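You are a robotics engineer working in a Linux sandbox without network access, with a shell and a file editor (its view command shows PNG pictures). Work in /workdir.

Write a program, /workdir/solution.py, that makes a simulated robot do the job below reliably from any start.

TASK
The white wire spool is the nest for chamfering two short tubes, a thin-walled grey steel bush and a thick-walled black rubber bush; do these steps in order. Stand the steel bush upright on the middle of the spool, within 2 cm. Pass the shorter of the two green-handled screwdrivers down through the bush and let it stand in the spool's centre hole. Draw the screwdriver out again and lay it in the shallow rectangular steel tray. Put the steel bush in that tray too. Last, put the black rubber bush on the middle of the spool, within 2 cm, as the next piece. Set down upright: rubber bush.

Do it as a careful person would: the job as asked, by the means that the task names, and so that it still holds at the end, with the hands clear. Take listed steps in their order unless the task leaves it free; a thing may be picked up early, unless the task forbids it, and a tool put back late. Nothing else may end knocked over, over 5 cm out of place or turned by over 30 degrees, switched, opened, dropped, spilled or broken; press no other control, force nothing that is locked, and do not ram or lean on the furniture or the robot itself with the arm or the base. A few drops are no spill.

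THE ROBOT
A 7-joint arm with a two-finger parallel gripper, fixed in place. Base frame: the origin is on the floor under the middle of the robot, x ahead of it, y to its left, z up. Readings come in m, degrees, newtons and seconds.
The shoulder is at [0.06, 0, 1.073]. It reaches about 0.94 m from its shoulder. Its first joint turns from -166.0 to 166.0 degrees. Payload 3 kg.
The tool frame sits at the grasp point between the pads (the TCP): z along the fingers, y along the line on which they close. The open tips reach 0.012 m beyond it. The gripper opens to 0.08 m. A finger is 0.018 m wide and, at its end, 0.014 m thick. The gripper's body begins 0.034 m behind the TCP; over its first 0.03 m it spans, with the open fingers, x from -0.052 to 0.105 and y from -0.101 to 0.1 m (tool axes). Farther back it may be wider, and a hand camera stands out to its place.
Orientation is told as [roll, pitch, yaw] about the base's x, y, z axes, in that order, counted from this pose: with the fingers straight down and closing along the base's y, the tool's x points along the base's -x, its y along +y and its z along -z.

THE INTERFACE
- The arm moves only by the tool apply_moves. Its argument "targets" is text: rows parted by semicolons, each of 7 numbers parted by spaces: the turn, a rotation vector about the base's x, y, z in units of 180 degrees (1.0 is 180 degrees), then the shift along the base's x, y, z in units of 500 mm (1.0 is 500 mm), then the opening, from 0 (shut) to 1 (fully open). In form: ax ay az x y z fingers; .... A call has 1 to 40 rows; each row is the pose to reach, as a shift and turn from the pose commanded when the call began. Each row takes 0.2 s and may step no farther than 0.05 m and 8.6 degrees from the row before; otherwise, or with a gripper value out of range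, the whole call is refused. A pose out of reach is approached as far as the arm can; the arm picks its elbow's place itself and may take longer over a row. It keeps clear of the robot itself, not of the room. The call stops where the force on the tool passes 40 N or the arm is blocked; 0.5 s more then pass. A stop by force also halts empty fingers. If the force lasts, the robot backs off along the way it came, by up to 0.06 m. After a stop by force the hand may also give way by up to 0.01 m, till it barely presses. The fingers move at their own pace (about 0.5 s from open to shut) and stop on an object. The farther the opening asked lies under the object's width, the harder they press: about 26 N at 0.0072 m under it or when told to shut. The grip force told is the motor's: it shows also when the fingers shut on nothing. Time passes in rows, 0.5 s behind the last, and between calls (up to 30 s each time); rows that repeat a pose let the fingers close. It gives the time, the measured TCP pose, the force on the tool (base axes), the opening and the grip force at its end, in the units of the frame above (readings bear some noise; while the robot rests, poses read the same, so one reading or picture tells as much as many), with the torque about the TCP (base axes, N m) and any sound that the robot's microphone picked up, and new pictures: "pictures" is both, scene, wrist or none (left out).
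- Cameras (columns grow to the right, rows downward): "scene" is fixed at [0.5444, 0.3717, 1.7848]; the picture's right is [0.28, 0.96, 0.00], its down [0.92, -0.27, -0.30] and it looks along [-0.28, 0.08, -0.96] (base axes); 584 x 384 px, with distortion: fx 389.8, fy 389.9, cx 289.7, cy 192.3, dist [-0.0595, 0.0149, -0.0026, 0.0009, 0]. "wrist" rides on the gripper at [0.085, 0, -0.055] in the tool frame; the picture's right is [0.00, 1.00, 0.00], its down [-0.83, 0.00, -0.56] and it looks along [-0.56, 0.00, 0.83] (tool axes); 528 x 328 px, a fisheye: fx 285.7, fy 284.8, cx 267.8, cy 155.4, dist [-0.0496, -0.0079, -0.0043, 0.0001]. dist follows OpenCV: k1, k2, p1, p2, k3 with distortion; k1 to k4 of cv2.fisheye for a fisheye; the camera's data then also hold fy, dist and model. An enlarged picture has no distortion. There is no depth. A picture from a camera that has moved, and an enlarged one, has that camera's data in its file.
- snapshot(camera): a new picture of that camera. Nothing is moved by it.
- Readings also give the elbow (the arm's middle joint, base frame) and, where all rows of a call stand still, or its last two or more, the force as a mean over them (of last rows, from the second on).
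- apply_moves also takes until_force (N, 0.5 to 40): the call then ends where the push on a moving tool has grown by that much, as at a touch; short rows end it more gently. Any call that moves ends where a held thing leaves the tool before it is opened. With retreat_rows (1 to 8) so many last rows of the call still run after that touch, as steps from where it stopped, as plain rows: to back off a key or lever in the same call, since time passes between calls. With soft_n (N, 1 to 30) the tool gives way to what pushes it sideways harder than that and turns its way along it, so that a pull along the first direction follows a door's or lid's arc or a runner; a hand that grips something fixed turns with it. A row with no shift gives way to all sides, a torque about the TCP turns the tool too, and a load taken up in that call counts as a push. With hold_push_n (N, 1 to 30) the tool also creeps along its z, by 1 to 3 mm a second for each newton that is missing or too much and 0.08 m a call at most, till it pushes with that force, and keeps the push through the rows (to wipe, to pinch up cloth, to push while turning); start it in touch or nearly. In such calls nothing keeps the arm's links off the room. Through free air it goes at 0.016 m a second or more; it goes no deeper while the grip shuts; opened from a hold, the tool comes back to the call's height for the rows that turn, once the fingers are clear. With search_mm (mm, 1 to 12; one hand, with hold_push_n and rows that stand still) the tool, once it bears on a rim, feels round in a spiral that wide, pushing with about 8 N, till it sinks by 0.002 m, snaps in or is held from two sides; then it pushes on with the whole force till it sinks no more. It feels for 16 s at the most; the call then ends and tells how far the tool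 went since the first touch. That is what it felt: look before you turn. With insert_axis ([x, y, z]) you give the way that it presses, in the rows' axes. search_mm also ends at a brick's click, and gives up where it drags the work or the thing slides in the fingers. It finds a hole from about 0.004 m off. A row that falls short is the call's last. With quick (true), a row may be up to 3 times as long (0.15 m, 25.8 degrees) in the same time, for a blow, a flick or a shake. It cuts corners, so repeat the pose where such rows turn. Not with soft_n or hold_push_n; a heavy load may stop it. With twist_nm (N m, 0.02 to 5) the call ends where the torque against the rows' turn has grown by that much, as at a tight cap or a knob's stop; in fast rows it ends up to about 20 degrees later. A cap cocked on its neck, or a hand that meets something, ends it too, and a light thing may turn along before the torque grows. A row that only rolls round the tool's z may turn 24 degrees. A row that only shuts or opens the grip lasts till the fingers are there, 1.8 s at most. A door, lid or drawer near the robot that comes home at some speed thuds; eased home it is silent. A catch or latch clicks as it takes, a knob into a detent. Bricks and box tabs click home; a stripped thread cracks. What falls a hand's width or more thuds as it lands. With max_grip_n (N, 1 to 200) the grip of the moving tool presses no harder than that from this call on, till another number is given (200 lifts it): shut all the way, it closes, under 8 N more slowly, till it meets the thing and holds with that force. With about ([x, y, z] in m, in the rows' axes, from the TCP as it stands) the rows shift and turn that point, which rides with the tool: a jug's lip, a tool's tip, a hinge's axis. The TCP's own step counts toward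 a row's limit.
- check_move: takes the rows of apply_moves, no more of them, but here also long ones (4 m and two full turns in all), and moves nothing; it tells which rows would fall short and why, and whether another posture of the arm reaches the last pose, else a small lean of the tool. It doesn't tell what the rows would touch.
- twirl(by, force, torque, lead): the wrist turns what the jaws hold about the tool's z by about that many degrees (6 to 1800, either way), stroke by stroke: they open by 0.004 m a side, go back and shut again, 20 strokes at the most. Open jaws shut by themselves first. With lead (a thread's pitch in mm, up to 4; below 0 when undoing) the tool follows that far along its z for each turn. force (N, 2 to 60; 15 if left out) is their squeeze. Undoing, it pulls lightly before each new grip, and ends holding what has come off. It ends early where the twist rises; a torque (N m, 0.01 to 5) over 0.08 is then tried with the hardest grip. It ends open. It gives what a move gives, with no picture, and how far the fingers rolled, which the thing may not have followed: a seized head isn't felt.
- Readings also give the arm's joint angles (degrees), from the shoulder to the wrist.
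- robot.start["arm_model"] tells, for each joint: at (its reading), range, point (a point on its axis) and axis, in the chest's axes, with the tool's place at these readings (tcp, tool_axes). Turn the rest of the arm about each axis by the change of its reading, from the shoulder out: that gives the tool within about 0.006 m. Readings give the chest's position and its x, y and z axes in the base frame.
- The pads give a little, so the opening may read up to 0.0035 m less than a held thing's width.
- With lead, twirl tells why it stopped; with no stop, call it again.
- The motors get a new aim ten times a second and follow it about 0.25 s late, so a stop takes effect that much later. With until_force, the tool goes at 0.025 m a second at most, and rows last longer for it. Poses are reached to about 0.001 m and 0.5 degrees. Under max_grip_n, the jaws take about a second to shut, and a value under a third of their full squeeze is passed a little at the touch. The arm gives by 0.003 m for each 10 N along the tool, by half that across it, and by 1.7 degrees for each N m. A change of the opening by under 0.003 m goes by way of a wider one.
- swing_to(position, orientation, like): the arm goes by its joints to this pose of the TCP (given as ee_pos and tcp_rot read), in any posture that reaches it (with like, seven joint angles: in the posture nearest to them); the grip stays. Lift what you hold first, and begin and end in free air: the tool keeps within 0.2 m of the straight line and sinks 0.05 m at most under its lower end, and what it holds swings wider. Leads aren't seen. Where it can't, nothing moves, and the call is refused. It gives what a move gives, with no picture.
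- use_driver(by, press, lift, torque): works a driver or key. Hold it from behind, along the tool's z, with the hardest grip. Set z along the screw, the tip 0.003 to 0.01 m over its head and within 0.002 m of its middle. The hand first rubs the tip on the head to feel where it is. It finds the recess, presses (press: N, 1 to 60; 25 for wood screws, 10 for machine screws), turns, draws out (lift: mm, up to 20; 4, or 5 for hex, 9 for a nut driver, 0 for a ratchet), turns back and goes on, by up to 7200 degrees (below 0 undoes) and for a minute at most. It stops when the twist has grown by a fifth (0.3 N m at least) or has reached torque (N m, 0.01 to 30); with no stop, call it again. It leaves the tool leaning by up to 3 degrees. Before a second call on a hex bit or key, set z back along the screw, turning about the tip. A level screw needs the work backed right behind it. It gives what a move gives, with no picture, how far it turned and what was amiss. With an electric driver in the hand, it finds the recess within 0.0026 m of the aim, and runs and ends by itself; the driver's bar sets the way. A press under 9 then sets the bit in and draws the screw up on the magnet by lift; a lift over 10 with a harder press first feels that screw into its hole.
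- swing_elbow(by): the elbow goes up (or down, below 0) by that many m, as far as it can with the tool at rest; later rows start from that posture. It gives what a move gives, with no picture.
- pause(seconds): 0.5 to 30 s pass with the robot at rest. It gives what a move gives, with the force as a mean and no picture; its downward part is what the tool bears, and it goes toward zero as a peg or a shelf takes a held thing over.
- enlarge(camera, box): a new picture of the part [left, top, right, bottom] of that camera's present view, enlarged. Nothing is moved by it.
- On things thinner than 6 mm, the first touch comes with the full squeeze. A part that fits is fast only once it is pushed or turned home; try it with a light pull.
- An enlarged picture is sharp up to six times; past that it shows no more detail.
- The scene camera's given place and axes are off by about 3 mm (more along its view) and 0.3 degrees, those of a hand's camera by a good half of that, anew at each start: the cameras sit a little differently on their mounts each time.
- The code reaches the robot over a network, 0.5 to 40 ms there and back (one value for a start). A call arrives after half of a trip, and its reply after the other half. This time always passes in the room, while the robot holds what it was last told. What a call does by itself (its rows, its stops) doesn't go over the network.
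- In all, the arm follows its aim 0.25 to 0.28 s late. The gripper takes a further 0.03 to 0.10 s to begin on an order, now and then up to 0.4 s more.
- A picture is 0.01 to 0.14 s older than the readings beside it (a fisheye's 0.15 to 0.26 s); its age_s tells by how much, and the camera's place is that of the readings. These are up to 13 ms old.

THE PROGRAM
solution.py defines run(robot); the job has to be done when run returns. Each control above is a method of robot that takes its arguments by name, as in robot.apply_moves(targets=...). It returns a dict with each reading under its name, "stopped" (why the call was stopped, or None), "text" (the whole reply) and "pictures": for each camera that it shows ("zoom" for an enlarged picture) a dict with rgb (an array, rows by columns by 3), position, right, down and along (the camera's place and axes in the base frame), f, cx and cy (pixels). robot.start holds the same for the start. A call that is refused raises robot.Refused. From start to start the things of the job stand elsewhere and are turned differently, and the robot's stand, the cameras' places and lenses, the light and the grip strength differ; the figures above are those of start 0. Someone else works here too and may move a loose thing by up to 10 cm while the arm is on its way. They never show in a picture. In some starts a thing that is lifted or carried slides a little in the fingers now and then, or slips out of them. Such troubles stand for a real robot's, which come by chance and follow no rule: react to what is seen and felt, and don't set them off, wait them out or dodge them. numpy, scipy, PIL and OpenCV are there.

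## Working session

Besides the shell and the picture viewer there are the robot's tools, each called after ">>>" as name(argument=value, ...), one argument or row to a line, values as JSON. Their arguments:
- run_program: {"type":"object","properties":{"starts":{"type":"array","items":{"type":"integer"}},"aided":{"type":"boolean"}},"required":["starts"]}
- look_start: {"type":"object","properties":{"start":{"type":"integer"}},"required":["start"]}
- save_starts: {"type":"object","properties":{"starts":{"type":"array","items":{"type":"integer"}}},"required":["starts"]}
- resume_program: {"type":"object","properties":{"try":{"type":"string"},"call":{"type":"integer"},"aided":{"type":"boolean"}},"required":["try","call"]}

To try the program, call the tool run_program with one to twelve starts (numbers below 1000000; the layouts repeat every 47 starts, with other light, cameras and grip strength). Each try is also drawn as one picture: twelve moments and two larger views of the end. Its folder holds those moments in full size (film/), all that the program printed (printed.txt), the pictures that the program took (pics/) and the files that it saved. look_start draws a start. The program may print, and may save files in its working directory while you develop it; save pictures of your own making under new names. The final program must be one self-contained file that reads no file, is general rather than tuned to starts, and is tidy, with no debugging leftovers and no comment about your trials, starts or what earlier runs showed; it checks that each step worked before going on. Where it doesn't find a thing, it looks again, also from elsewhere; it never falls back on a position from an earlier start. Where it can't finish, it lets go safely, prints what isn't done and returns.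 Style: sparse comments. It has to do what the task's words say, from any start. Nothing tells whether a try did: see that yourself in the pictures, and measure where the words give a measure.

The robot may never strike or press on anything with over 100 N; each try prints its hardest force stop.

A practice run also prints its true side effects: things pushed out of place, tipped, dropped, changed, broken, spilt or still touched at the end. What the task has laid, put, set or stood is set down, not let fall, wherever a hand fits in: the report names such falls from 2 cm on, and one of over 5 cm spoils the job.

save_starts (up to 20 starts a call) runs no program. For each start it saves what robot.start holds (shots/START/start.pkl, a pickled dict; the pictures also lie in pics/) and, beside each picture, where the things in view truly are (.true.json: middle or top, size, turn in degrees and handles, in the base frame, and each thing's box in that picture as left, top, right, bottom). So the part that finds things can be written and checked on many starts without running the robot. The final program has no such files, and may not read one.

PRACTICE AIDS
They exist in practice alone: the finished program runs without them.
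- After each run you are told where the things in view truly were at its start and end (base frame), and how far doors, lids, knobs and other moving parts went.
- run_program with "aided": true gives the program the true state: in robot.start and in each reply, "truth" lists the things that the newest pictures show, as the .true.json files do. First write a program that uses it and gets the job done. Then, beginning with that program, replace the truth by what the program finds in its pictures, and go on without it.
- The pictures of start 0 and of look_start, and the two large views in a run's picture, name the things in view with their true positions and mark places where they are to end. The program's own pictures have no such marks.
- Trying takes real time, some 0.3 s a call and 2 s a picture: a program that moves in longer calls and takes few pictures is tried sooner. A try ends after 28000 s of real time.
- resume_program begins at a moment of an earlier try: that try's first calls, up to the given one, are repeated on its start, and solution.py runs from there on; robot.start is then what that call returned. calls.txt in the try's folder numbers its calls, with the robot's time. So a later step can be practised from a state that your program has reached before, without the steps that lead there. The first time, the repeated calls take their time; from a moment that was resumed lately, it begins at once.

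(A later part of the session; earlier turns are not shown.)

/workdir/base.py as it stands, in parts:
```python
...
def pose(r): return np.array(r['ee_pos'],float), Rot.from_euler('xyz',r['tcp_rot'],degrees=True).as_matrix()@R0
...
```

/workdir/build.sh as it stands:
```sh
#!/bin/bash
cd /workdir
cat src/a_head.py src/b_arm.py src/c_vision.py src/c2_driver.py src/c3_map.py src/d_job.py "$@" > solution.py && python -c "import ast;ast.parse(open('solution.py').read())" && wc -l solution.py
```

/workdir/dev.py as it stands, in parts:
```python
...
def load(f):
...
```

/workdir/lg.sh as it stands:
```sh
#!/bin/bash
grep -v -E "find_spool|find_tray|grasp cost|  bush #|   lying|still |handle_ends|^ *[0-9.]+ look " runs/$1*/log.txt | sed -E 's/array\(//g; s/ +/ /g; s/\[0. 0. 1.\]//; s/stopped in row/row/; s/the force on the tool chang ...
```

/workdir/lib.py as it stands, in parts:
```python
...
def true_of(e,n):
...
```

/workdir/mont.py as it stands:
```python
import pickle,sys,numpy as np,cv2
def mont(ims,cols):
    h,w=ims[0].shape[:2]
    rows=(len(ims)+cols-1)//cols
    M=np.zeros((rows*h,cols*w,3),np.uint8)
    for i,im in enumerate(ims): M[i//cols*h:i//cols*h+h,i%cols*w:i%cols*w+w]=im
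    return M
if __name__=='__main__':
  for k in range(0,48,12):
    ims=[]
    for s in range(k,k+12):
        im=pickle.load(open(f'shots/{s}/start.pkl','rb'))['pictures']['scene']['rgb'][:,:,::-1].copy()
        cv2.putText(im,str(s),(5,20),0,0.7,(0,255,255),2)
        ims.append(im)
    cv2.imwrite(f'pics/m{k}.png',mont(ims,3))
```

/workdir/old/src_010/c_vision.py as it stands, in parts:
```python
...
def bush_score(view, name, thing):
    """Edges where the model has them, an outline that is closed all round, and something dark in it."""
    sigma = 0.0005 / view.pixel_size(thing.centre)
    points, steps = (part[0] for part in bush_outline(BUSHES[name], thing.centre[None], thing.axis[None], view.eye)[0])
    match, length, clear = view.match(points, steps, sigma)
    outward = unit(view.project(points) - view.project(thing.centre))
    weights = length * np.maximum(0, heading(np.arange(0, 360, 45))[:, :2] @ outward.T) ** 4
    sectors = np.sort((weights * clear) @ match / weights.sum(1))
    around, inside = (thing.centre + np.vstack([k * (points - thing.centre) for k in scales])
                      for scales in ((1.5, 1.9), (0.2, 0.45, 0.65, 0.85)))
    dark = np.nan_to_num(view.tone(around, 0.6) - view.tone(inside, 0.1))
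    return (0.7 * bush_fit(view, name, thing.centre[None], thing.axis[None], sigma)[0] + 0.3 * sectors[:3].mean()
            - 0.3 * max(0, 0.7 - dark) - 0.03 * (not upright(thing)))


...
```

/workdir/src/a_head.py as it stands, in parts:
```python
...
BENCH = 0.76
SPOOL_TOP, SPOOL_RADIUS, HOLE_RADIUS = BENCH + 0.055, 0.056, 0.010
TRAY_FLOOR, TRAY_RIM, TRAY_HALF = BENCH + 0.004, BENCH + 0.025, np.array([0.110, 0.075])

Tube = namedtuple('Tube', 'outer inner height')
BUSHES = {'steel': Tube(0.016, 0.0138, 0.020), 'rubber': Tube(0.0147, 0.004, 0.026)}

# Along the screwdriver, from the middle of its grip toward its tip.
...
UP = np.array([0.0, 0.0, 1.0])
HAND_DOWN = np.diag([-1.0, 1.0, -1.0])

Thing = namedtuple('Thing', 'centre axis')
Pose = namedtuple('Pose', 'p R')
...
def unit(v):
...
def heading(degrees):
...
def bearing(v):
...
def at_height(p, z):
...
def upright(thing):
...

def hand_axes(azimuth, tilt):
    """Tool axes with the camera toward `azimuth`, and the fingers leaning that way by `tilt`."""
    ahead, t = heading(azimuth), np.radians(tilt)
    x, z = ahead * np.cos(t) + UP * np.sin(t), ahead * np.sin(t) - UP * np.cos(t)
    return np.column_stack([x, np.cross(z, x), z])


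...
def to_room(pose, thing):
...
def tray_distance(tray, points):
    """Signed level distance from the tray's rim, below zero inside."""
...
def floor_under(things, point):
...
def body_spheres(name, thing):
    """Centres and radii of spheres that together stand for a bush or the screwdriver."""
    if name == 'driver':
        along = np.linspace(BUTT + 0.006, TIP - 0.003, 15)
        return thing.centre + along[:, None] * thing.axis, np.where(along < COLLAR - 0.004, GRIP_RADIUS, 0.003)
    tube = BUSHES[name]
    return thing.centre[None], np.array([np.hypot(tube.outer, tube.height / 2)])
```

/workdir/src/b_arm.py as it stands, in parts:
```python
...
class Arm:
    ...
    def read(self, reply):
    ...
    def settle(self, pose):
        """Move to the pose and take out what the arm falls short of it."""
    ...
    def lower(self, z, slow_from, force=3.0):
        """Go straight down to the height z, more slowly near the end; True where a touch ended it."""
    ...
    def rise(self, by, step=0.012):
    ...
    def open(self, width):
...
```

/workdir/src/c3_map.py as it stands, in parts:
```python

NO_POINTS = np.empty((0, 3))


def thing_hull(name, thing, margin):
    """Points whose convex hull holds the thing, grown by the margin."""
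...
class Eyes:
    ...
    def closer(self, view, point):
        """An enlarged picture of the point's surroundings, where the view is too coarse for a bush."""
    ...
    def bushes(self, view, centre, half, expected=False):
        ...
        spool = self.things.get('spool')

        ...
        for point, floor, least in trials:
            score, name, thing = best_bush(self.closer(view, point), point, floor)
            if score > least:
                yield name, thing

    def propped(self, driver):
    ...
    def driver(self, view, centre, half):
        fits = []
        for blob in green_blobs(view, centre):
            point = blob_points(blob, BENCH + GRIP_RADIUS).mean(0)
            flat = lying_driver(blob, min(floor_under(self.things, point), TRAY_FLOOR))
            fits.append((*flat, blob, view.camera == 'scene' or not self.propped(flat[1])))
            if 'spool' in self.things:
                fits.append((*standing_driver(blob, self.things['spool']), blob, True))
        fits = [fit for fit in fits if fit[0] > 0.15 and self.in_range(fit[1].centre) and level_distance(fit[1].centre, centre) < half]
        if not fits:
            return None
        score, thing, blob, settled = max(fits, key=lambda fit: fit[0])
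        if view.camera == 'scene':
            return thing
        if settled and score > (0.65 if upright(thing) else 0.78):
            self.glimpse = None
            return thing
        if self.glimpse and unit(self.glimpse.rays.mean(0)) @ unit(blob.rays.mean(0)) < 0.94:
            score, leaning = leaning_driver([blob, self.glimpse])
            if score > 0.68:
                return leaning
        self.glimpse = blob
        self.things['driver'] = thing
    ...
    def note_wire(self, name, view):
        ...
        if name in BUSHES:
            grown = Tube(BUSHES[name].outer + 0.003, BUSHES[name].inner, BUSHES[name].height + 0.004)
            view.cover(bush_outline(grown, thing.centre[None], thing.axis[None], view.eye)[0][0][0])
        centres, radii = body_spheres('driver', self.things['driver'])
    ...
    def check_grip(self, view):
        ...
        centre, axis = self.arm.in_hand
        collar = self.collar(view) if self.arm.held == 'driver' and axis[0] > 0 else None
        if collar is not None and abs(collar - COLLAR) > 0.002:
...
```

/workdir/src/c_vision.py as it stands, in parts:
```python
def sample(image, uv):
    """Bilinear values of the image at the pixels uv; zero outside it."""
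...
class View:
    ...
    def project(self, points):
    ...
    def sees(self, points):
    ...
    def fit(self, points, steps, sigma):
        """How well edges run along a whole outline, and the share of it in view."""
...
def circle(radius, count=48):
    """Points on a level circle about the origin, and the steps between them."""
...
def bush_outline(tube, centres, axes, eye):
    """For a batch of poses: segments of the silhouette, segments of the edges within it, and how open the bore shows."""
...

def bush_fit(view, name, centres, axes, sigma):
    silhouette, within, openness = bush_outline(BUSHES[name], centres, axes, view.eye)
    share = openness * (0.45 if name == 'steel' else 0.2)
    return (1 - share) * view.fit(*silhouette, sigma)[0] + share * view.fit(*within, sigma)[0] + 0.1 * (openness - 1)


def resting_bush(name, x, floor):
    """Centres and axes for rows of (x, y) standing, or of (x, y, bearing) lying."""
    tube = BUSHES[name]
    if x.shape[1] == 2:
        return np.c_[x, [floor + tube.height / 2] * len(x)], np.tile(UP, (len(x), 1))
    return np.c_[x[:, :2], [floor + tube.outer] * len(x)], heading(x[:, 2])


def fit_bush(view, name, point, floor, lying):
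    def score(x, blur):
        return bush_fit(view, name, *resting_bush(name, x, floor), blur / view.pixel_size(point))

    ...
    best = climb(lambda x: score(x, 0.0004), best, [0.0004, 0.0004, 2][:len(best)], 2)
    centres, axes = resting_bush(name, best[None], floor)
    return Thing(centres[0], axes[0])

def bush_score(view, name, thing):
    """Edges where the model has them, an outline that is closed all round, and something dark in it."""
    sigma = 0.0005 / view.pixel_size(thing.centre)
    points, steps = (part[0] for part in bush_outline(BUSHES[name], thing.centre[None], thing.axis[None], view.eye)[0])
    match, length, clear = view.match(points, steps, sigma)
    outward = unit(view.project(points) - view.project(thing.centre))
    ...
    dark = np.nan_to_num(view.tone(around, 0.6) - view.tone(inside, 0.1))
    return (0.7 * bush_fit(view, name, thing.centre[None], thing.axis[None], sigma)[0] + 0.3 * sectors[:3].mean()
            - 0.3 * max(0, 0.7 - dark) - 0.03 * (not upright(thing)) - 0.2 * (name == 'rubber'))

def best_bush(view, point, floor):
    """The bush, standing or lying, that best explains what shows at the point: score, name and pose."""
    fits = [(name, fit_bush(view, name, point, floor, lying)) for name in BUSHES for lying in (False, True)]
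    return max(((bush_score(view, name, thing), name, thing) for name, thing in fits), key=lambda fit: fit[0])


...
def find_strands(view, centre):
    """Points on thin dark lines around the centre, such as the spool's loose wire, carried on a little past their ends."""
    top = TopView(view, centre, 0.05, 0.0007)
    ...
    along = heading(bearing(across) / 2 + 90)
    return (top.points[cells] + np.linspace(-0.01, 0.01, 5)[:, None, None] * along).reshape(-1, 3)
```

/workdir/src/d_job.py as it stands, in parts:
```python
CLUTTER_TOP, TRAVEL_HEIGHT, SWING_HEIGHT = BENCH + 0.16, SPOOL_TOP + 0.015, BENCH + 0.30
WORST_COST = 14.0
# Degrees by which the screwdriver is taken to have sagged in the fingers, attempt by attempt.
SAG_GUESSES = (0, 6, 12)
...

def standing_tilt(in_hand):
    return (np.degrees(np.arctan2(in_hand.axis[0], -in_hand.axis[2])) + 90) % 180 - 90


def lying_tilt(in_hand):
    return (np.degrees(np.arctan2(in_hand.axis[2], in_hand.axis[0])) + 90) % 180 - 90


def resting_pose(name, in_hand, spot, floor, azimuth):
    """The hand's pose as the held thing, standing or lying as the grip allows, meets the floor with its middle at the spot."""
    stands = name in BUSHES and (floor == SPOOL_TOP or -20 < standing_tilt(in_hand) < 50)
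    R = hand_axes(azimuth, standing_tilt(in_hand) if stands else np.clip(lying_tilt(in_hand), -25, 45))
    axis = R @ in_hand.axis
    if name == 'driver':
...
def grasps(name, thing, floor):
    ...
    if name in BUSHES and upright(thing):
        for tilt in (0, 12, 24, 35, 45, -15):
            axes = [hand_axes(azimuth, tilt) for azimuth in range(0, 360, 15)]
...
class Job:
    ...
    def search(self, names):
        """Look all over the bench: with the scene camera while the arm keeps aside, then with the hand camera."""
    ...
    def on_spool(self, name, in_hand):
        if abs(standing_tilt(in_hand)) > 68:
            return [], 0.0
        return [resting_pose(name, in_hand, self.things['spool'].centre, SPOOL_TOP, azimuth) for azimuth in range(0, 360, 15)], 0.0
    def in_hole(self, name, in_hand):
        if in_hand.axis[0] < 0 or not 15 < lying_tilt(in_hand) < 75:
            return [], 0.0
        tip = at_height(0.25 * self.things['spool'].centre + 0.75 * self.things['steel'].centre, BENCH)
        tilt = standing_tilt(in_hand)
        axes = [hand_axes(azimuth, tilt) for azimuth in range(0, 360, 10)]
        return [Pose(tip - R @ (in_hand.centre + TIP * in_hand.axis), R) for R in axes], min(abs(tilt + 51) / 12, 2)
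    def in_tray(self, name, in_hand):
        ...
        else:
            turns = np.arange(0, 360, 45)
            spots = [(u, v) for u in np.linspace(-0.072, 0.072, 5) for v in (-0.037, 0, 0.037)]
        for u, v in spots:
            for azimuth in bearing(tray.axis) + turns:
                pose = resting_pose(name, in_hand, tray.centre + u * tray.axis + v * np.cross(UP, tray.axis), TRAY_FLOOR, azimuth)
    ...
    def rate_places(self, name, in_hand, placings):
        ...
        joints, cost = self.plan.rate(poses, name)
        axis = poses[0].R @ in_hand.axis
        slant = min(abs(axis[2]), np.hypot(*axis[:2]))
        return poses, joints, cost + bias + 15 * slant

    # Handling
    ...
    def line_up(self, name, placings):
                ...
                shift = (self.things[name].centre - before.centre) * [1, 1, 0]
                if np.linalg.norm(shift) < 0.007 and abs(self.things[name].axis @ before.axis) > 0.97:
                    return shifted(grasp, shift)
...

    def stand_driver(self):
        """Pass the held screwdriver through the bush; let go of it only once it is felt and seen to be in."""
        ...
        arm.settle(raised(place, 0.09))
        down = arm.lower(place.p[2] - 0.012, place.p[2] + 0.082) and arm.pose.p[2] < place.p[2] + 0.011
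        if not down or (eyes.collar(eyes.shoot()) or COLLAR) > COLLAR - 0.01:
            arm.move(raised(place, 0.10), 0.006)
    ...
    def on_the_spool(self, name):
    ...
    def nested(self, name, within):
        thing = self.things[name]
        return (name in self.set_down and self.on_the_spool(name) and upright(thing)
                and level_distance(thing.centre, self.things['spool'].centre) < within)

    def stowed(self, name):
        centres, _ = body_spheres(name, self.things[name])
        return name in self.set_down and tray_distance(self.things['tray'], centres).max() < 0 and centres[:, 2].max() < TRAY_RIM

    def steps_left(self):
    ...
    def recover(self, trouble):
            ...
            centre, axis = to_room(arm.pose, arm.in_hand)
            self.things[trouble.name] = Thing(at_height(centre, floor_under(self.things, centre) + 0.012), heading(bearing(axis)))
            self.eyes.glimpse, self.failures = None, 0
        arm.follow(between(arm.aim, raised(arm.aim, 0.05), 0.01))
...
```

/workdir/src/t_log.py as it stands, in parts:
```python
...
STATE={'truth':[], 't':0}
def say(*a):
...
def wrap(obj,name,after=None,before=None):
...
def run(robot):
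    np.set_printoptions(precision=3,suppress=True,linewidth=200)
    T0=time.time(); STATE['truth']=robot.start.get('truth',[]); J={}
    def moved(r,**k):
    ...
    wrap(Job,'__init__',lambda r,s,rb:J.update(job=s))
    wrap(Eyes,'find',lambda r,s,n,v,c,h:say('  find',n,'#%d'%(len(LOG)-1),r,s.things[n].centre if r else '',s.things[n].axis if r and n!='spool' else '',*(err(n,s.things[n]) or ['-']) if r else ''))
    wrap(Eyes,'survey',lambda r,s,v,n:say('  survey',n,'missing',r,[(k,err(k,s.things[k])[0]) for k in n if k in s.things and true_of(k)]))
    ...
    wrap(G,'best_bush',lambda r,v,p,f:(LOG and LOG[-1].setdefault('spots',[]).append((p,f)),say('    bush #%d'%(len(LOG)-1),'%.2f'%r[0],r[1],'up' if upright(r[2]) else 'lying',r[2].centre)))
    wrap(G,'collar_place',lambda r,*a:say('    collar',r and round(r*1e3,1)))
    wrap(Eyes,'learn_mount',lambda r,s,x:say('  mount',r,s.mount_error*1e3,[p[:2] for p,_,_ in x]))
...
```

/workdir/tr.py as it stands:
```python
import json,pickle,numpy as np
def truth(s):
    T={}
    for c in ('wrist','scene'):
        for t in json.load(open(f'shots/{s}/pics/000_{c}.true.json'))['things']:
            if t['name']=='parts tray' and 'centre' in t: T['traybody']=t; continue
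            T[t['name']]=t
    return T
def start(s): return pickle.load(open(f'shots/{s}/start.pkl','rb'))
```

View /workdir/pics/a.png

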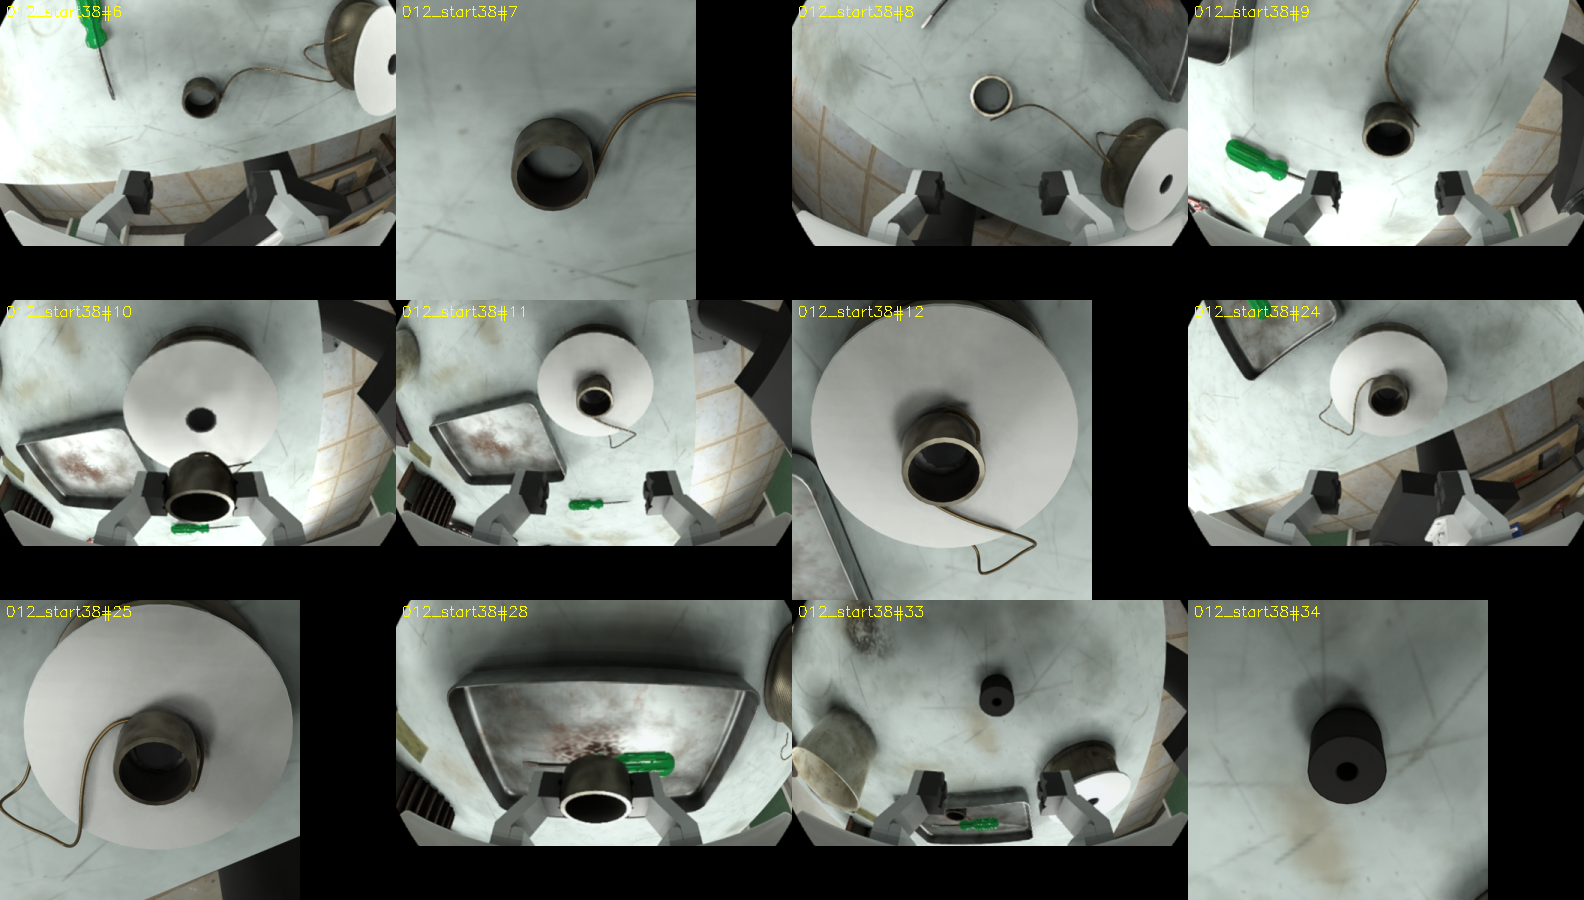

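```bash
cd /workdir && cat > t29.py <<'E'
from lib import *
import re
for f in sorted(glob.glob('runs/01[0-9]*/log.txt')):
    if len(sys.argv)>1 and not any(a in f for a in sys.argv[1:]): continue
    txt=open(f).read().split('\n'); L=None
    for k,l in enumerate(txt):
        if 'stand_driver' not in l: continue
        seg=txt[k:k+14]
        ih=[x for x in seg if 'inhand' in x]; st=[x for x in seg if 'STOP' in x]; lo=[x for x in seg if 'lower' in x]
        if not(ih and st and lo): continue
        L=L or pickle.load(open(f.replace('.txt','.pkl'),'rb'))
        i=int(re.search(r'#(\d+)',ih[0])[1]); e=L[i]; td=true_of(e,'driver'); ts=None
        for j in range(i,0,-1):
            ts=ts or true_of(L[j],'steel')
        if not td or not ts: continue
        p=np.array(eval(re.search(r'(\[0?-?[\d.]+, [-\d.]+, [\d.]+\])',st[0])[1]))
        R=e['R']; ax=R[:,0]*[1,1,0]; ax=unit(ax); F=np.array([ax,np.cross(UP,ax)])
        mid=np.array(td['centre'])+p-e['p']; sc=np.array(ts['centre'])
        est=to_room(Pose(p,R),Thing(*e['in_hand'])); m=est.centre+.0385*est.axis
        print(f.split('/')[1],i,lo[0].split()[3],'true off',(F@(mid-sc)*1e3).round(1),'= aim',(F@(m-e['things']['steel'][0])*1e3).round(1),'+ steelerr',(F@(e['things']['steel'][0]-sc)*1e3).round(1),'+ hand',(F@(mid-m)*1e3).round(1),'tilt',td['tilt'])
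E
python t29.py 011 012; python t17.py 012_start38 6:s 8:s
```

```text
011_start15 20 85.6 true off [-8.3 -0.4] = aim [-1.2  0.9] + steelerr [ 1.4 -0.9] + hand [-8.5 -0.5] tilt 98
011_start15 23 85.4 true off [-4.7 -1.5] = aim [4.  0.8] + steelerr [ 0.9 -2. ] + hand [-9.6 -0.3] tilt 100
011_start15 26 65.1 true off [-13.8  -0.3] = aim [-4.6  2.2] + steelerr [ 0.9 -2. ] + hand [-10.1  -0.5] tilt 100
011_start15 29 85.6 true off [-3.7 -3.2] = aim [7.  0.1] + steelerr [-0.3 -3.4] + hand [-10.4   0.1] tilt 99
011_start15 36 31.7 true off [-6.6  2.5] = aim [-0.1  2.2] + steelerr [-1.5  0.3] + hand [-5.1  0.1] tilt 95
011_start15 39 11.3 true off [-0.9 -1. ] = aim [4.  1.7] + steelerr [ 0.6 -3. ] + hand [-5.4  0.4] tilt 95
011_start17 14 12.9 true off [-1.1  1.5] = aim [ 0.1 -0.4] + steelerr [-1.1  2.3] + hand [-0.  -0.3] tilt 90
011_start30 25 10.6 true off [-1.4 -0.4] = aim [-0.5 -0.4] + steelerr [-0.8 -0.4] + hand [-0.1  0.4] tilt 90
011_start31 15 10.2 true off [ 0.2 -1.6] = aim [0.9 0.2] + steelerr [-0.6 -1.6] + hand [-0.  -0.2] tilt 90
011_start38 15 9.6 true off [ 1.1 -0.7] = aim [-0.3 -0.1] + steelerr [ 1.6 -0.8] + hand [-0.2  0.2] tilt 90
011_start6 32 65.9 true off [-3.5  0.5] = aim [ 0.8 -0.1] + steelerr [-0.4  0.7] + hand [-3.9 -0.1] tilt 94
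011_start6 35 10.9 true off [-1.  -0.7] = aim [ 3.8 -1.6] + steelerr [-0.5  0.8] + hand [-4.2  0.1] tilt 94
012_start10 18 27.9 true off [-3.6  1.7] = aim [-1.3  0.2] + steelerr [-1.2  0.6] + hand [-1.2  0.9] tilt 91
012_start10 21 66.2 true off [0.5 0.5] = aim [ 1.6 -0.5] + steelerr [0.3 0.8] + hand [-1.4  0.1] tilt 91
012_start10 24 65.3 true off [-1.9  1.4] = aim [-0.6  0.4] + steelerr [0.1 0.7] + hand [-1.4  0.4] tilt 91
012_start10 31 10.9 true off [-0.2  2.3] = aim [0.9 0.3] + steelerr [-0.4  1.6] + hand [-0.7  0.3] tilt 90
012_start11 19 10.8 true off [-0.8  0.8] = aim [1.1 0.5] + steelerr [-2.  -0.1] + hand [0.  0.4] tilt 90
012_start15 27 13.1 true off [ 0.2 -1.1] = aim [-1.3 -0.7] + steelerr [1.9 0. ] + hand [-0.4 -0.4] tilt 90
012_start17 14 12.5 true off [0.1 1.9] = aim [0.5 0.3] + steelerr [-0.2  1.8] + hand [-0.2 -0.2] tilt 90
012_start2 17 29.8 true off [-0.9  2.7] = aim [-0.5  1. ] + steelerr [0.1 1.4] + hand [-0.5  0.3] tilt 90
012_start2 20 66.9 true off [1.4 1.7] = aim [0.3 0.6] + steelerr [1.2 0.8] + hand [-0.   0.2] tilt 90
012_start2 23 65.4 true off [-2.1  0.3] = aim [-1.  0.] + steelerr [-0.6  0.3] + hand [-0.5 -0.1] tilt 90
012_start2 35 13.1 true off [-0.9 -0.1] = aim [ 0.5 -0.6] + steelerr [-0.4  0.9] + hand [-1.  -0.3] tilt 91
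012_start24 50 31.6 true off [-2.5  0.7] = aim [-0.7  0.5] + steelerr [0.4 0.6] + hand [-2.2 -0.4] tilt 92
012_start24 53 11.2 true off [-2.  0.] = aim [0.3 0.8] + steelerr [-0.8 -0.2] + hand [-1.5 -0.5] tilt 91
012_start25 18 12.3 true off [-1.  -0.2] = aim [ 1.7 -0.7] + steelerr [-1.8  0.5] + hand [-0.9  0. ] tilt 90
012_start33 13 11.7 true off [ 0.5 -1.9] = aim [0.6 0.1] + steelerr [ 0.2 -1.8] + hand [-0.3 -0.2] tilt 90
012_start38 15 12.2 true off [ 0.6 -0.7] = aim [ 0.4 -0.5] + steelerr [ 0.6 -0.2] + hand [-0.3 -0.1] tilt 90
012_start45 17 30.8 true off [-4.4 -0.4] = aim [-0.   0.1] + steelerr [-0.4  0.1] + hand [-4.  -0.5] tilt 94
012_start45 20 13.4 true off [-5.5  0.6] = aim [-0.6  0.6] + steelerr [-0.8 -0.1] + hand [-4.1  0.1] tilt 93
012_start6 22 11.1 true off [ 1.8 -0. ] = aim [ 2.6 -0.6] + steelerr [-0.5  0.5] + hand [-0.2  0. ] tilt 90
012_start9 19 30.2 true off [-2.7 -1.2] = aim [-0.9  0.3] + steelerr [-1.5 -1.1] + hand [-0.2 -0.3] tilt 91
012_start9 22 67.2 true off [-0.6 -0.3] = aim [ 0.2 -0.2] + steelerr [-1.3 -0.7] + hand [0.4 0.6] tilt 90
012_start9 25 65.6 true off [-2.8  0.4] = aim [-1.   0.6] + steelerr [-1.5 -0.6] + hand [-0.4  0.3] tilt 90
012_start9 32 12.6 true off [ 0.1 -0.4] = aim [ 1.2 -0.5] + steelerr [-1.2  0.6] + hand [ 0.1 -0.6] tilt 90
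```

View /workdir/pics/a.png

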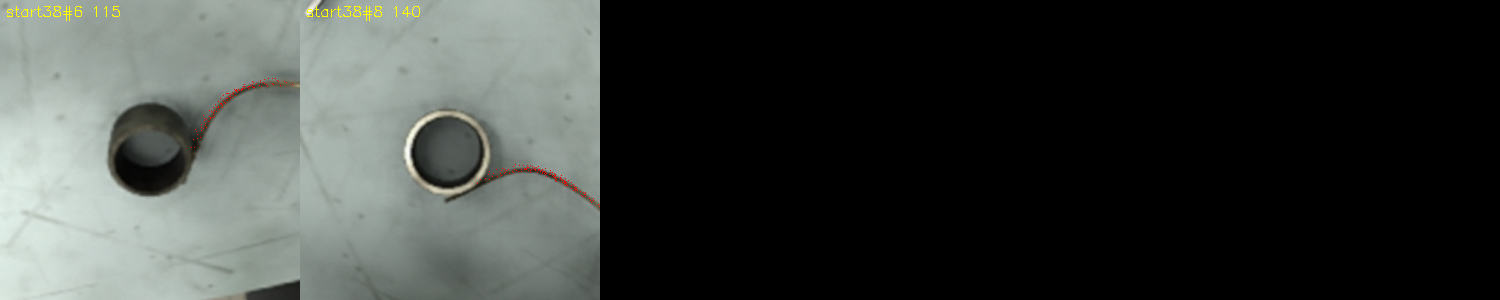

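```bash
cd /workdir && cp -r src old/src_012 && python - <<'E'
def sub(p,*pairs):
    s=open(p).read()
    for a,b in pairs:
        assert s.count(a)==1,(p,a,s.count(a))
        s=s.replace(a,b)
    open(p,'w').write(s)
sub('src/a_head.py',
("""Tube = namedtuple('Tube', 'outer inner height')
BUSHES = {'steel': Tube(0.016, 0.0138, 0.020), 'rubber': Tube(0.0147, 0.004, 0.026)}
""","""Tube = namedtuple('Tube', 'outer inner height lying_height')
BUSHES = {'steel': Tube(0.016, 0.01385, 0.020, 0.0157), 'rubber': Tube(0.0147, 0.004, 0.026, 0.013)}
# The steel bush's wall is thicker at its foot than at its top.
STEEL_FOOT = Tube(0.0164, 0.0134, 0.020, 0.0157)
"""),
("""def hand_axes(azimuth, tilt):""","""def top_up(thing):
    return thing.axis[2] > 0.9


def hand_axes(azimuth, tilt):"""))
sub('src/c_vision.py',
("""def bush_fit(view, name, centres, axes, sigma):
    silhouette, within, openness = bush_outline(BUSHES[name], centres, axes, view.eye)
    share = openness * (0.45 if name == 'steel' else 0.2)
""","""def bush_fit(view, tube, centres, axes, sigma):
    silhouette, within, openness = bush_outline(tube, centres, axes, view.eye)
    share = openness * (0.45 if tube.inner > tube.outer / 2 else 0.2)
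"""),
("""def resting_bush(name, x, floor):""","""def resting_bush(tube, x, floor):"""),
("""    tube = BUSHES[name]
    if x.shape[1] == 2:""","""    if x.shape[1] == 2:"""),
("[floor + tube.outer] * len(x)]","[floor + tube.lying_height] * len(x)]"),
("""def fit_bush(view, name, point, floor, lying):
    def score(x, blur):
        return bush_fit(view, name, *resting_bush(name, x, floor), blur""","""def fit_bush(view, tube, point, floor, lying):
    def score(x, blur):
        return bush_fit(view, tube, *resting_bush(tube, x, floor), blur"""),
("resting_bush(name, best[None], floor)","resting_bush(tube, best[None], floor)"),
("def bush_score(view, name, thing):","def bush_score(view, tube, thing):"),
("bush_outline(BUSHES[name], thing.centre[None], thing.axis[None], view.eye)[0])\n    match","bush_outline(tube, thing.centre[None], thing.axis[None], view.eye)[0])\n    match"),
("0.7 * bush_fit(view, name, thing.centre","0.7 * bush_fit(view, tube, thing.centre"),
(" - 0.03 * (not upright(thing)) - 0.2 * (name == 'rubber'))"," - 0.03 * (not upright(thing)))"),
("""    fits = [(name, fit_bush(view, name, point, floor, lying)) for name in BUSHES for lying in (False, True)]
    return max(((bush_score(view, name, thing), name, thing) for name, thing in fits), key=lambda fit: fit[0])
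""","""    fits = []
    for name, tube, handicap in (('steel', BUSHES['steel'], 0), ('steel', STEEL_FOOT, 0), ('rubber', BUSHES['rubber'], 0.2)):
        for lying in (False, True):
            thing = fit_bush(view, tube, point, floor, lying)
            fits.append((bush_score(view, tube, thing) - handicap, name, thing))
    return max(fits, key=lambda fit: fit[0])


def top_shows(view, centre, toward):
    \"\"\"Whether the steel bush's end that faces `toward` is its top (near 1) or its foot (near -1), by the wall's width.\"\"\"
    tube, step = BUSHES['steel'], 0.00005
    face = Rotation.align_vectors([toward], [UP])[0].apply(circle(1.0, 180)[0])
    points = centre + toward * tube.height / 2 + np.arange(0.0115, 0.0185, step)[:, None, None] * face
    slopes = ndimage.gaussian_filter(sample(view.log, view.project(points)), (2, 1.5, 0), order=(1, 0, 0), mode='nearest')
    slopes = np.linalg.norm(slopes, axis=2) * view.sees(points)
    crests = slopes * (slopes == ndimage.maximum_filter1d(slopes, 13, axis=0))
    edges = ndimage.gaussian_filter1d(np.tanh(crests / 0.02) ** 2, 2.5, axis=0)
    walls = [round((end.outer - end.inner) / step) for end in (tube, STEEL_FOOT)]
    thin, thick = (np.sum(edges[wall:] * edges[:-wall]) for wall in walls)
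    return (thin - thick) / (thin + thick + 2)
"""),
("""carried on a little past their ends.""","""carried on where they may be hidden."""),
("""    return (top.points[cells] + np.linspace(-0.01, 0.01, 5)[:, None, None] * along).reshape(-1, 3)
""","""    beyond = np.linspace(-0.03, 0.03, 13)[:, None]
    points = top.points[cells] + beyond[..., None] * along
    return points[(np.abs(beyond) < 0.011) | ~view.sees(points)] if len(along) else NO_POINTS
"""))
sub('src/c3_map.py',
("""NO_POINTS = np.empty((0, 3))


""",""),
("""            score, name, thing = best_bush(self.closer(view, point), point, floor)
            if score > least:
                yield name, thing
""","""            close = self.closer(view, point)
            score, name, thing = best_bush(close, point, floor)
            if score > least:
                yield name, Thing(thing.centre, self.top_end(name, thing, close))

    def top_end(self, name, thing, view):
        \"\"\"The way the bush's top points: as its wall shows, else as before, or the way it has toppled.\"\"\"
        toward = thing.axis * np.sign(thing.axis @ (view.eye - thing.centre))
        shown = top_shows(view, thing.centre, toward) if name == 'steel' and view.camera == 'wrist' else 0
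        if abs(shown) > 0.3:
            return toward * np.sign(shown)
        centre, axis = self.things.get(name, thing)
        likely = axis + 0.4 * UP + 0.4 * axis[2] * unit((thing.centre - centre) * [1, 1, 0])
        return toward * (1 if toward @ likely >= 0 else -1)
"""),
("""            grown = Tube(BUSHES[name].outer + 0.003, BUSHES[name].inner, BUSHES[name].height + 0.004)
""","""            grown = BUSHES[name]._replace(outer=BUSHES[name].outer + 0.003, height=BUSHES[name].height + 0.004)
"""),
("self.arm.held == 'driver' and axis[0] > 0 else None","self.arm.held == 'driver' and axis[0] > 0 and axis[2] > -0.1 else None"))
sub('src/a_head.py',("HAND_DOWN = np.diag([-1.0, 1.0, -1.0])\n","HAND_DOWN = np.diag([-1.0, 1.0, -1.0])\nNO_POINTS = np.empty((0, 3))\n"))
sub('src/d_job.py',
("""def standing_tilt(in_hand):
    return (np.degrees(np.arctan2(in_hand.axis[0], -in_hand.axis[2])) + 90) % 180 - 90


def lying_tilt(in_hand):
    return (np.degrees(np.arctan2(in_hand.axis[2], in_hand.axis[0])) + 90) % 180 - 90
""","""def standing_tilt(axis):
    \"\"\"The hand's tilt at which an axis in the hand points straight up.\"\"\"
    return np.degrees(np.arctan2(axis[0], -axis[2]))


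def lying_tilt(axis):
    return standing_tilt(axis) % 180 - 90


def tilt_range(floor):
    return (-68, 68) if floor == SPOOL_TOP else (-25, 45)


def can_stand(name, in_hand, floor):
    low, high = tilt_range(floor)
    return name in BUSHES and low - MOST_SETTLING < standing_tilt(in_hand.axis) < high + MOST_SETTLING


def settling_cost(name, axis):
    \"\"\"Cost of letting a thing go with its axis like this; a bush is laid on its side only to be turned over.\"\"\"
    pitch = np.degrees(np.arctan2(axis[2], np.hypot(*axis[:2])))
    if name == 'driver':
        return 0.25 * min(abs(pitch), 90 + pitch)
    if pitch > 90 - MOST_SETTLING:
        return 0.1 * (90 - pitch)
    return 4 + 0.1 * abs(pitch) if abs(pitch) < MOST_SETTLING else np.inf
"""),
("WORST_COST = 14.0\n","WORST_COST, MOST_SETTLING = 14.0, 26\n"),
("""    stands = name in BUSHES and (floor == SPOOL_TOP or -20 < standing_tilt(in_hand) < 50)
    R = hand_axes(azimuth, standing_tilt(in_hand) if stands else np.clip(lying_tilt(in_hand), -25, 45))
""","""    tilt = (standing_tilt if can_stand(name, in_hand, floor) else lying_tilt)(in_hand.axis)
    R = hand_axes(azimuth, np.clip(tilt, *tilt_range(floor)))
"""),
("for tilt in (0, 12, 24, 35, 45, -15):","for tilt in (0, 12, 24, 35, 45, -15, -25):"),
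("        if abs(standing_tilt(in_hand)) > 68:\n","        if not can_stand(name, in_hand, SPOOL_TOP):\n"),
("""        if in_hand.axis[0] < 0 or not 15 < lying_tilt(in_hand) < 75:
            return [], 0.0
        tip = at_height(0.25 * self.things['spool'].centre + 0.75 * self.things['steel'].centre, BENCH)
        tilt = standing_tilt(in_hand)
""","""        tilt = standing_tilt(-in_hand.axis)
        if not -80 < tilt < -15:
            return [], 0.0
        tip = at_height(self.things['steel'].centre, BENCH)
"""),
("""        else:
            turns = np.arange(0, 360, 45)
            spots = [(u, v) for u in np.linspace(-0.072, 0.072, 5) for v in (-0.037, 0, 0.037)]
""","""        elif can_stand(name, in_hand, TRAY_FLOOR):
            turns = np.arange(0, 360, 45)
            spots = [(u, v) for u in np.linspace(-0.072, 0.072, 5) for v in (-0.037, 0, 0.037)]
        else:
            return [], 0.0
"""),
("""        axis = poses[0].R @ in_hand.axis
        slant = min(abs(axis[2]), np.hypot(*axis[:2]))
        return poses, joints, cost + bias + 15 * slant
""","""        return poses, joints, cost + bias + settling_cost(name, poses[0].R @ in_hand.axis)
"""),
("abs(self.things[name].axis @ before.axis) > 0.97","self.things[name].axis @ before.axis > 0.97"),
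("""    def stand_driver(self):""","""    def feel_through(self, place):
        \"\"\"Lower the screwdriver; where its handle catches on the bush's rim, feel round for the bore. True once it is down.\"\"\"
        arm, z = self.arm, place.p[2]
        touched = arm.lower(z - 0.012, z + 0.082)
        for turn in (0, 60, -60, 120, -120, 180):
            if not (touched and z + 0.011 < arm.pose.p[2] < z + 0.03):
                break
            arm.rise(0.004)
            arm.settle(Pose(at_height(place.p + 0.003 * heading(bearing(place.R[:, 0]) + turn), arm.aim.p[2]), place.R))
            touched = arm.lower(z - 0.012, z + 0.082)
        return touched and arm.pose.p[2] < z + 0.011

    def stand_driver(self):"""),
("""        down = arm.lower(place.p[2] - 0.012, place.p[2] + 0.082) and arm.pose.p[2] < place.p[2] + 0.011
        if not down or (""","""        if not self.feel_through(place) or ("""),
("self.on_the_spool(name) and upright(thing)\n","self.on_the_spool(name) and top_up(thing)\n"),
("""        return name in self.set_down and tray_distance(self.things['tray'], centres).max() < 0 and centres[:, 2].max() < TRAY_RIM
""","""        return (name in self.set_down and (name == 'driver' or top_up(self.things[name]))
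                and tray_distance(self.things['tray'], centres).max() < 0 and centres[:, 2].max() < TRAY_RIM)
"""),
("""            self.things[trouble.name] = Thing(at_height(centre, floor_under(self.things, centre) + 0.012), heading(bearing(axis)))
""","""            axis = heading(bearing(axis)) if trouble.name == 'driver' else axis
            self.things[trouble.name] = Thing(at_height(centre, floor_under(self.things, centre) + 0.012), axis)
"""))
sub('src/t_log.py',("s.things[n].axis if r and n!='spool' else ''","s.things[n].axis.round(2) if r and n!='spool' else ''"),
("    wrap(G,'collar_place'","    wrap(G,'top_shows',lambda r,*a:say('    topshows %.2f'%r))\n    wrap(G,'collar_place'"))
E
sed -i 's/grep -v -E "/grep -h -v -E "topshows 0.[3-9]|/; s#runs/$1\*/log.txt#runs/$1/log.txt#' lg.sh
./build.sh src/t_log.py; python t17.py 012_start38 6:s 8:s; grep -n "resting_pose(name, in_hand, spots\[i\]" -A2 src/d_job.py; awk '$2>=46 && $2<=53' runs/012_start24/calls.txt
```

```text
1806 solution.py
397:        poses = [resting_pose(name, in_hand, spots[i], BENCH, azimuth + 180 * (in_hand.axis[0] < 0))
398-                 for i, azimuth in zip(chosen, azimuths)]
399-        return poses, bias[chosen] + self.plan.rate(later, name)[1]
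27 46.4 s apply_moves
28 48.1 s apply_moves
29 49.3 s apply_moves
30 50.4 s apply_moves
31 50.6 s check_move
32 52.3 s apply_moves
33 52.4 s snapshot
34 52.5 s enlarge
35 52.8 s enlarge
```

View /workdir/pics/a.png

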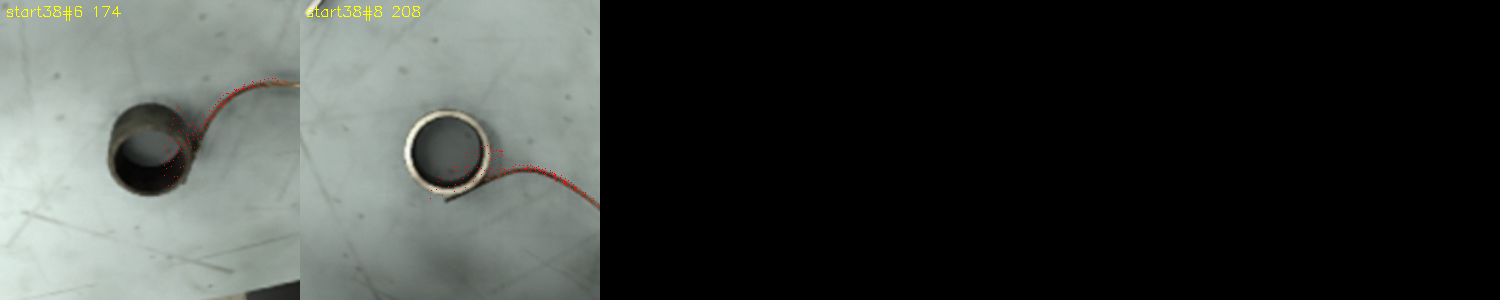

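>>> resume_program(
  try="012_start24",
  call=32,
  aided=true,
)

```text
start 24: the program crashed; ended at 52 s after 0 calls; force stops 0; side effects: bush tipped; bush was dropped, not set down; steel bush was let fall 7 cm into its place; picture: runs/014_start24/film.png
truly, at the start (base frame, m): steel bush middle [0.173, 0.8, 0.77], turned 151.0 degrees; winding wire spool middle [0.467, 0.471, 0.787], turned 161.0 degrees; short screwdriver middle [0.244, 0.621, 0.77], turned -46.0 degrees; parts tray top [0.548, 0.713, 0.764], turned -137.0 degrees; hard rubber bush middle [0.632, 0.293, 0.773], turned -67.0 degrees
truly, at the end (base frame, m): steel bush middle [0.315, 0.735, 0.77], turned 58.0 degrees; winding wire spool middle [0.467, 0.471, 0.787], turned 161.0 degrees; short screwdriver middle [0.244, 0.621, 0.77], turned -46.0 degrees; parts tray top [0.548, 0.713, 0.764], turned -137.0 degrees; hard rubber bush middle [0.632, 0.293, 0.773], turned -67.0 degrees; parts tray middle [0.548, 0.713, 0.772], turned -137.0 degrees; winding wire middle [0.531, 0.528, 0.778]; grey fan top cover middle [0.238, 0.976, 0.833], turned 175.0 degrees; grey fan stator middle [0.238, 0.976, 0.853], turned 175.0 degrees; grey fan bottom cover middle [0.238, 0.976, 0.794], turned 175.0 degrees; combination pliers handle middle [0.362, 1.009, 0.767], turned to 0.0 degrees (shut 0.0, open 32.0); combination pliers middle [0.345, 1.0, 0.767], turned -99.0 degrees; thin screwdriver middle [0.527, 0.917, 0.766], turned -98.0 degrees; notebook middle [0.234, 1.025, 0.768], turned 95.0 degrees; hexagonal pot middle [0.479, 0.996, 0.78], turned 141.0 degrees; pin punch middle [0.325, 1.103, 0.764], turned -92.0 degrees
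truly, parts that move: combination pliers handle turns from 0 (shut) to 32 (open) degrees: 0 at the start, 0 to 0 on the way, 0 at the end; tare key slides from 0 (shut) to 2 (open) mm: -0 at the start, -0 to -0 on the way, -0 at the end
Traceback (most recent call last):
  File "solution.py", line 1803, in run
    try: _run(robot)
         ~~~~^^^^^^^
  File "solution.py", line 1723, in run
    job = Job(robot)
  File "solution.py", line 1756, in g
    r=f(*a,**k)
  File "solution.py", line 1336, in __init__
    self.eyes = Eyes(robot, self.arm)
                ~~~~^^^^^^^^^^^^^^^^^
  File "solution.py", line 887, in __init__
    self.map = BenchMap(find_bench_edge(self.masked('scene', robot.start['pictures']['scene']), arm.kinematics.shoulder))
                                                             ~~~~~~~~~~~~~~~~~~~~~~~^^^^^^^^^
KeyError: 'scene'
```

```bash
cd /workdir && python - <<'E'
p='src/t_log.py'; s=open(p).read()
s=s.replace("    T0=time.time(); STATE","    if 'scene' not in (robot.start.get('pictures') or {}): robot.start['pictures']=robot.snapshot(camera='scene')['pictures']\n    T0=time.time(); STATE")
open(p,'w').write(s)
E
./build.sh src/t_log.py
```

```text
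1807 solution.py
```

>>> resume_program(
  try="012_start24",
  call=32,
  aided=true,
)

```text
start 24: the program ran to its end; ended at 351 s after 223 calls; force stops 0; side effects: none; picture: runs/015_start24/film.png
truly, at the start (base frame, m): steel bush middle [0.173, 0.8, 0.77], turned 151.0 degrees; winding wire spool middle [0.467, 0.471, 0.787], turned 161.0 degrees; short screwdriver middle [0.244, 0.621, 0.77], turned -46.0 degrees; parts tray top [0.548, 0.713, 0.764], turned -137.0 degrees; hard rubber bush middle [0.632, 0.293, 0.773], turned -67.0 degrees
truly, at the end (base frame, m): steel bush middle [0.494, 0.668, 0.774], turned -137.0 degrees; winding wire spool middle [0.467, 0.471, 0.787], turned 161.0 degrees; short screwdriver middle [0.561, 0.732, 0.774], turned 43.0 degrees; parts tray top [0.548, 0.713, 0.764], turned -137.0 degrees; hard rubber bush middle [0.465, 0.472, 0.828], turned -57.0 degrees; winding wire middle [0.531, 0.528, 0.778]; parts tray middle [0.548, 0.713, 0.772], turned -137.0 degrees; slot insulating paper middle [0.751, 0.734, 0.76], its own corners [[0.794, 0.756, 0.76], [0.72, 0.771, 0.76], [0.708, 0.712, 0.76], [0.781, 0.697, 0.76]], 100% lying open; plastic tub middle [0.785, 0.488, 0.803], turned 135.0 degrees; finned motor housing middle [0.726, 0.888, 0.827], turned 135.0 degrees; thin screwdriver middle [0.527, 0.917, 0.766], turned -98.0 degrees; leather wallet middle [0.842, 0.683, 0.774], turned 121.0 degrees; hexagonal pot middle [0.479, 0.996, 0.78], turned 141.0 degrees
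truly, parts that move: combination pliers handle turns from 0 (shut) to 32 (open) degrees: 0 at the start, 0 to 0 on the way, 0 at the end
```

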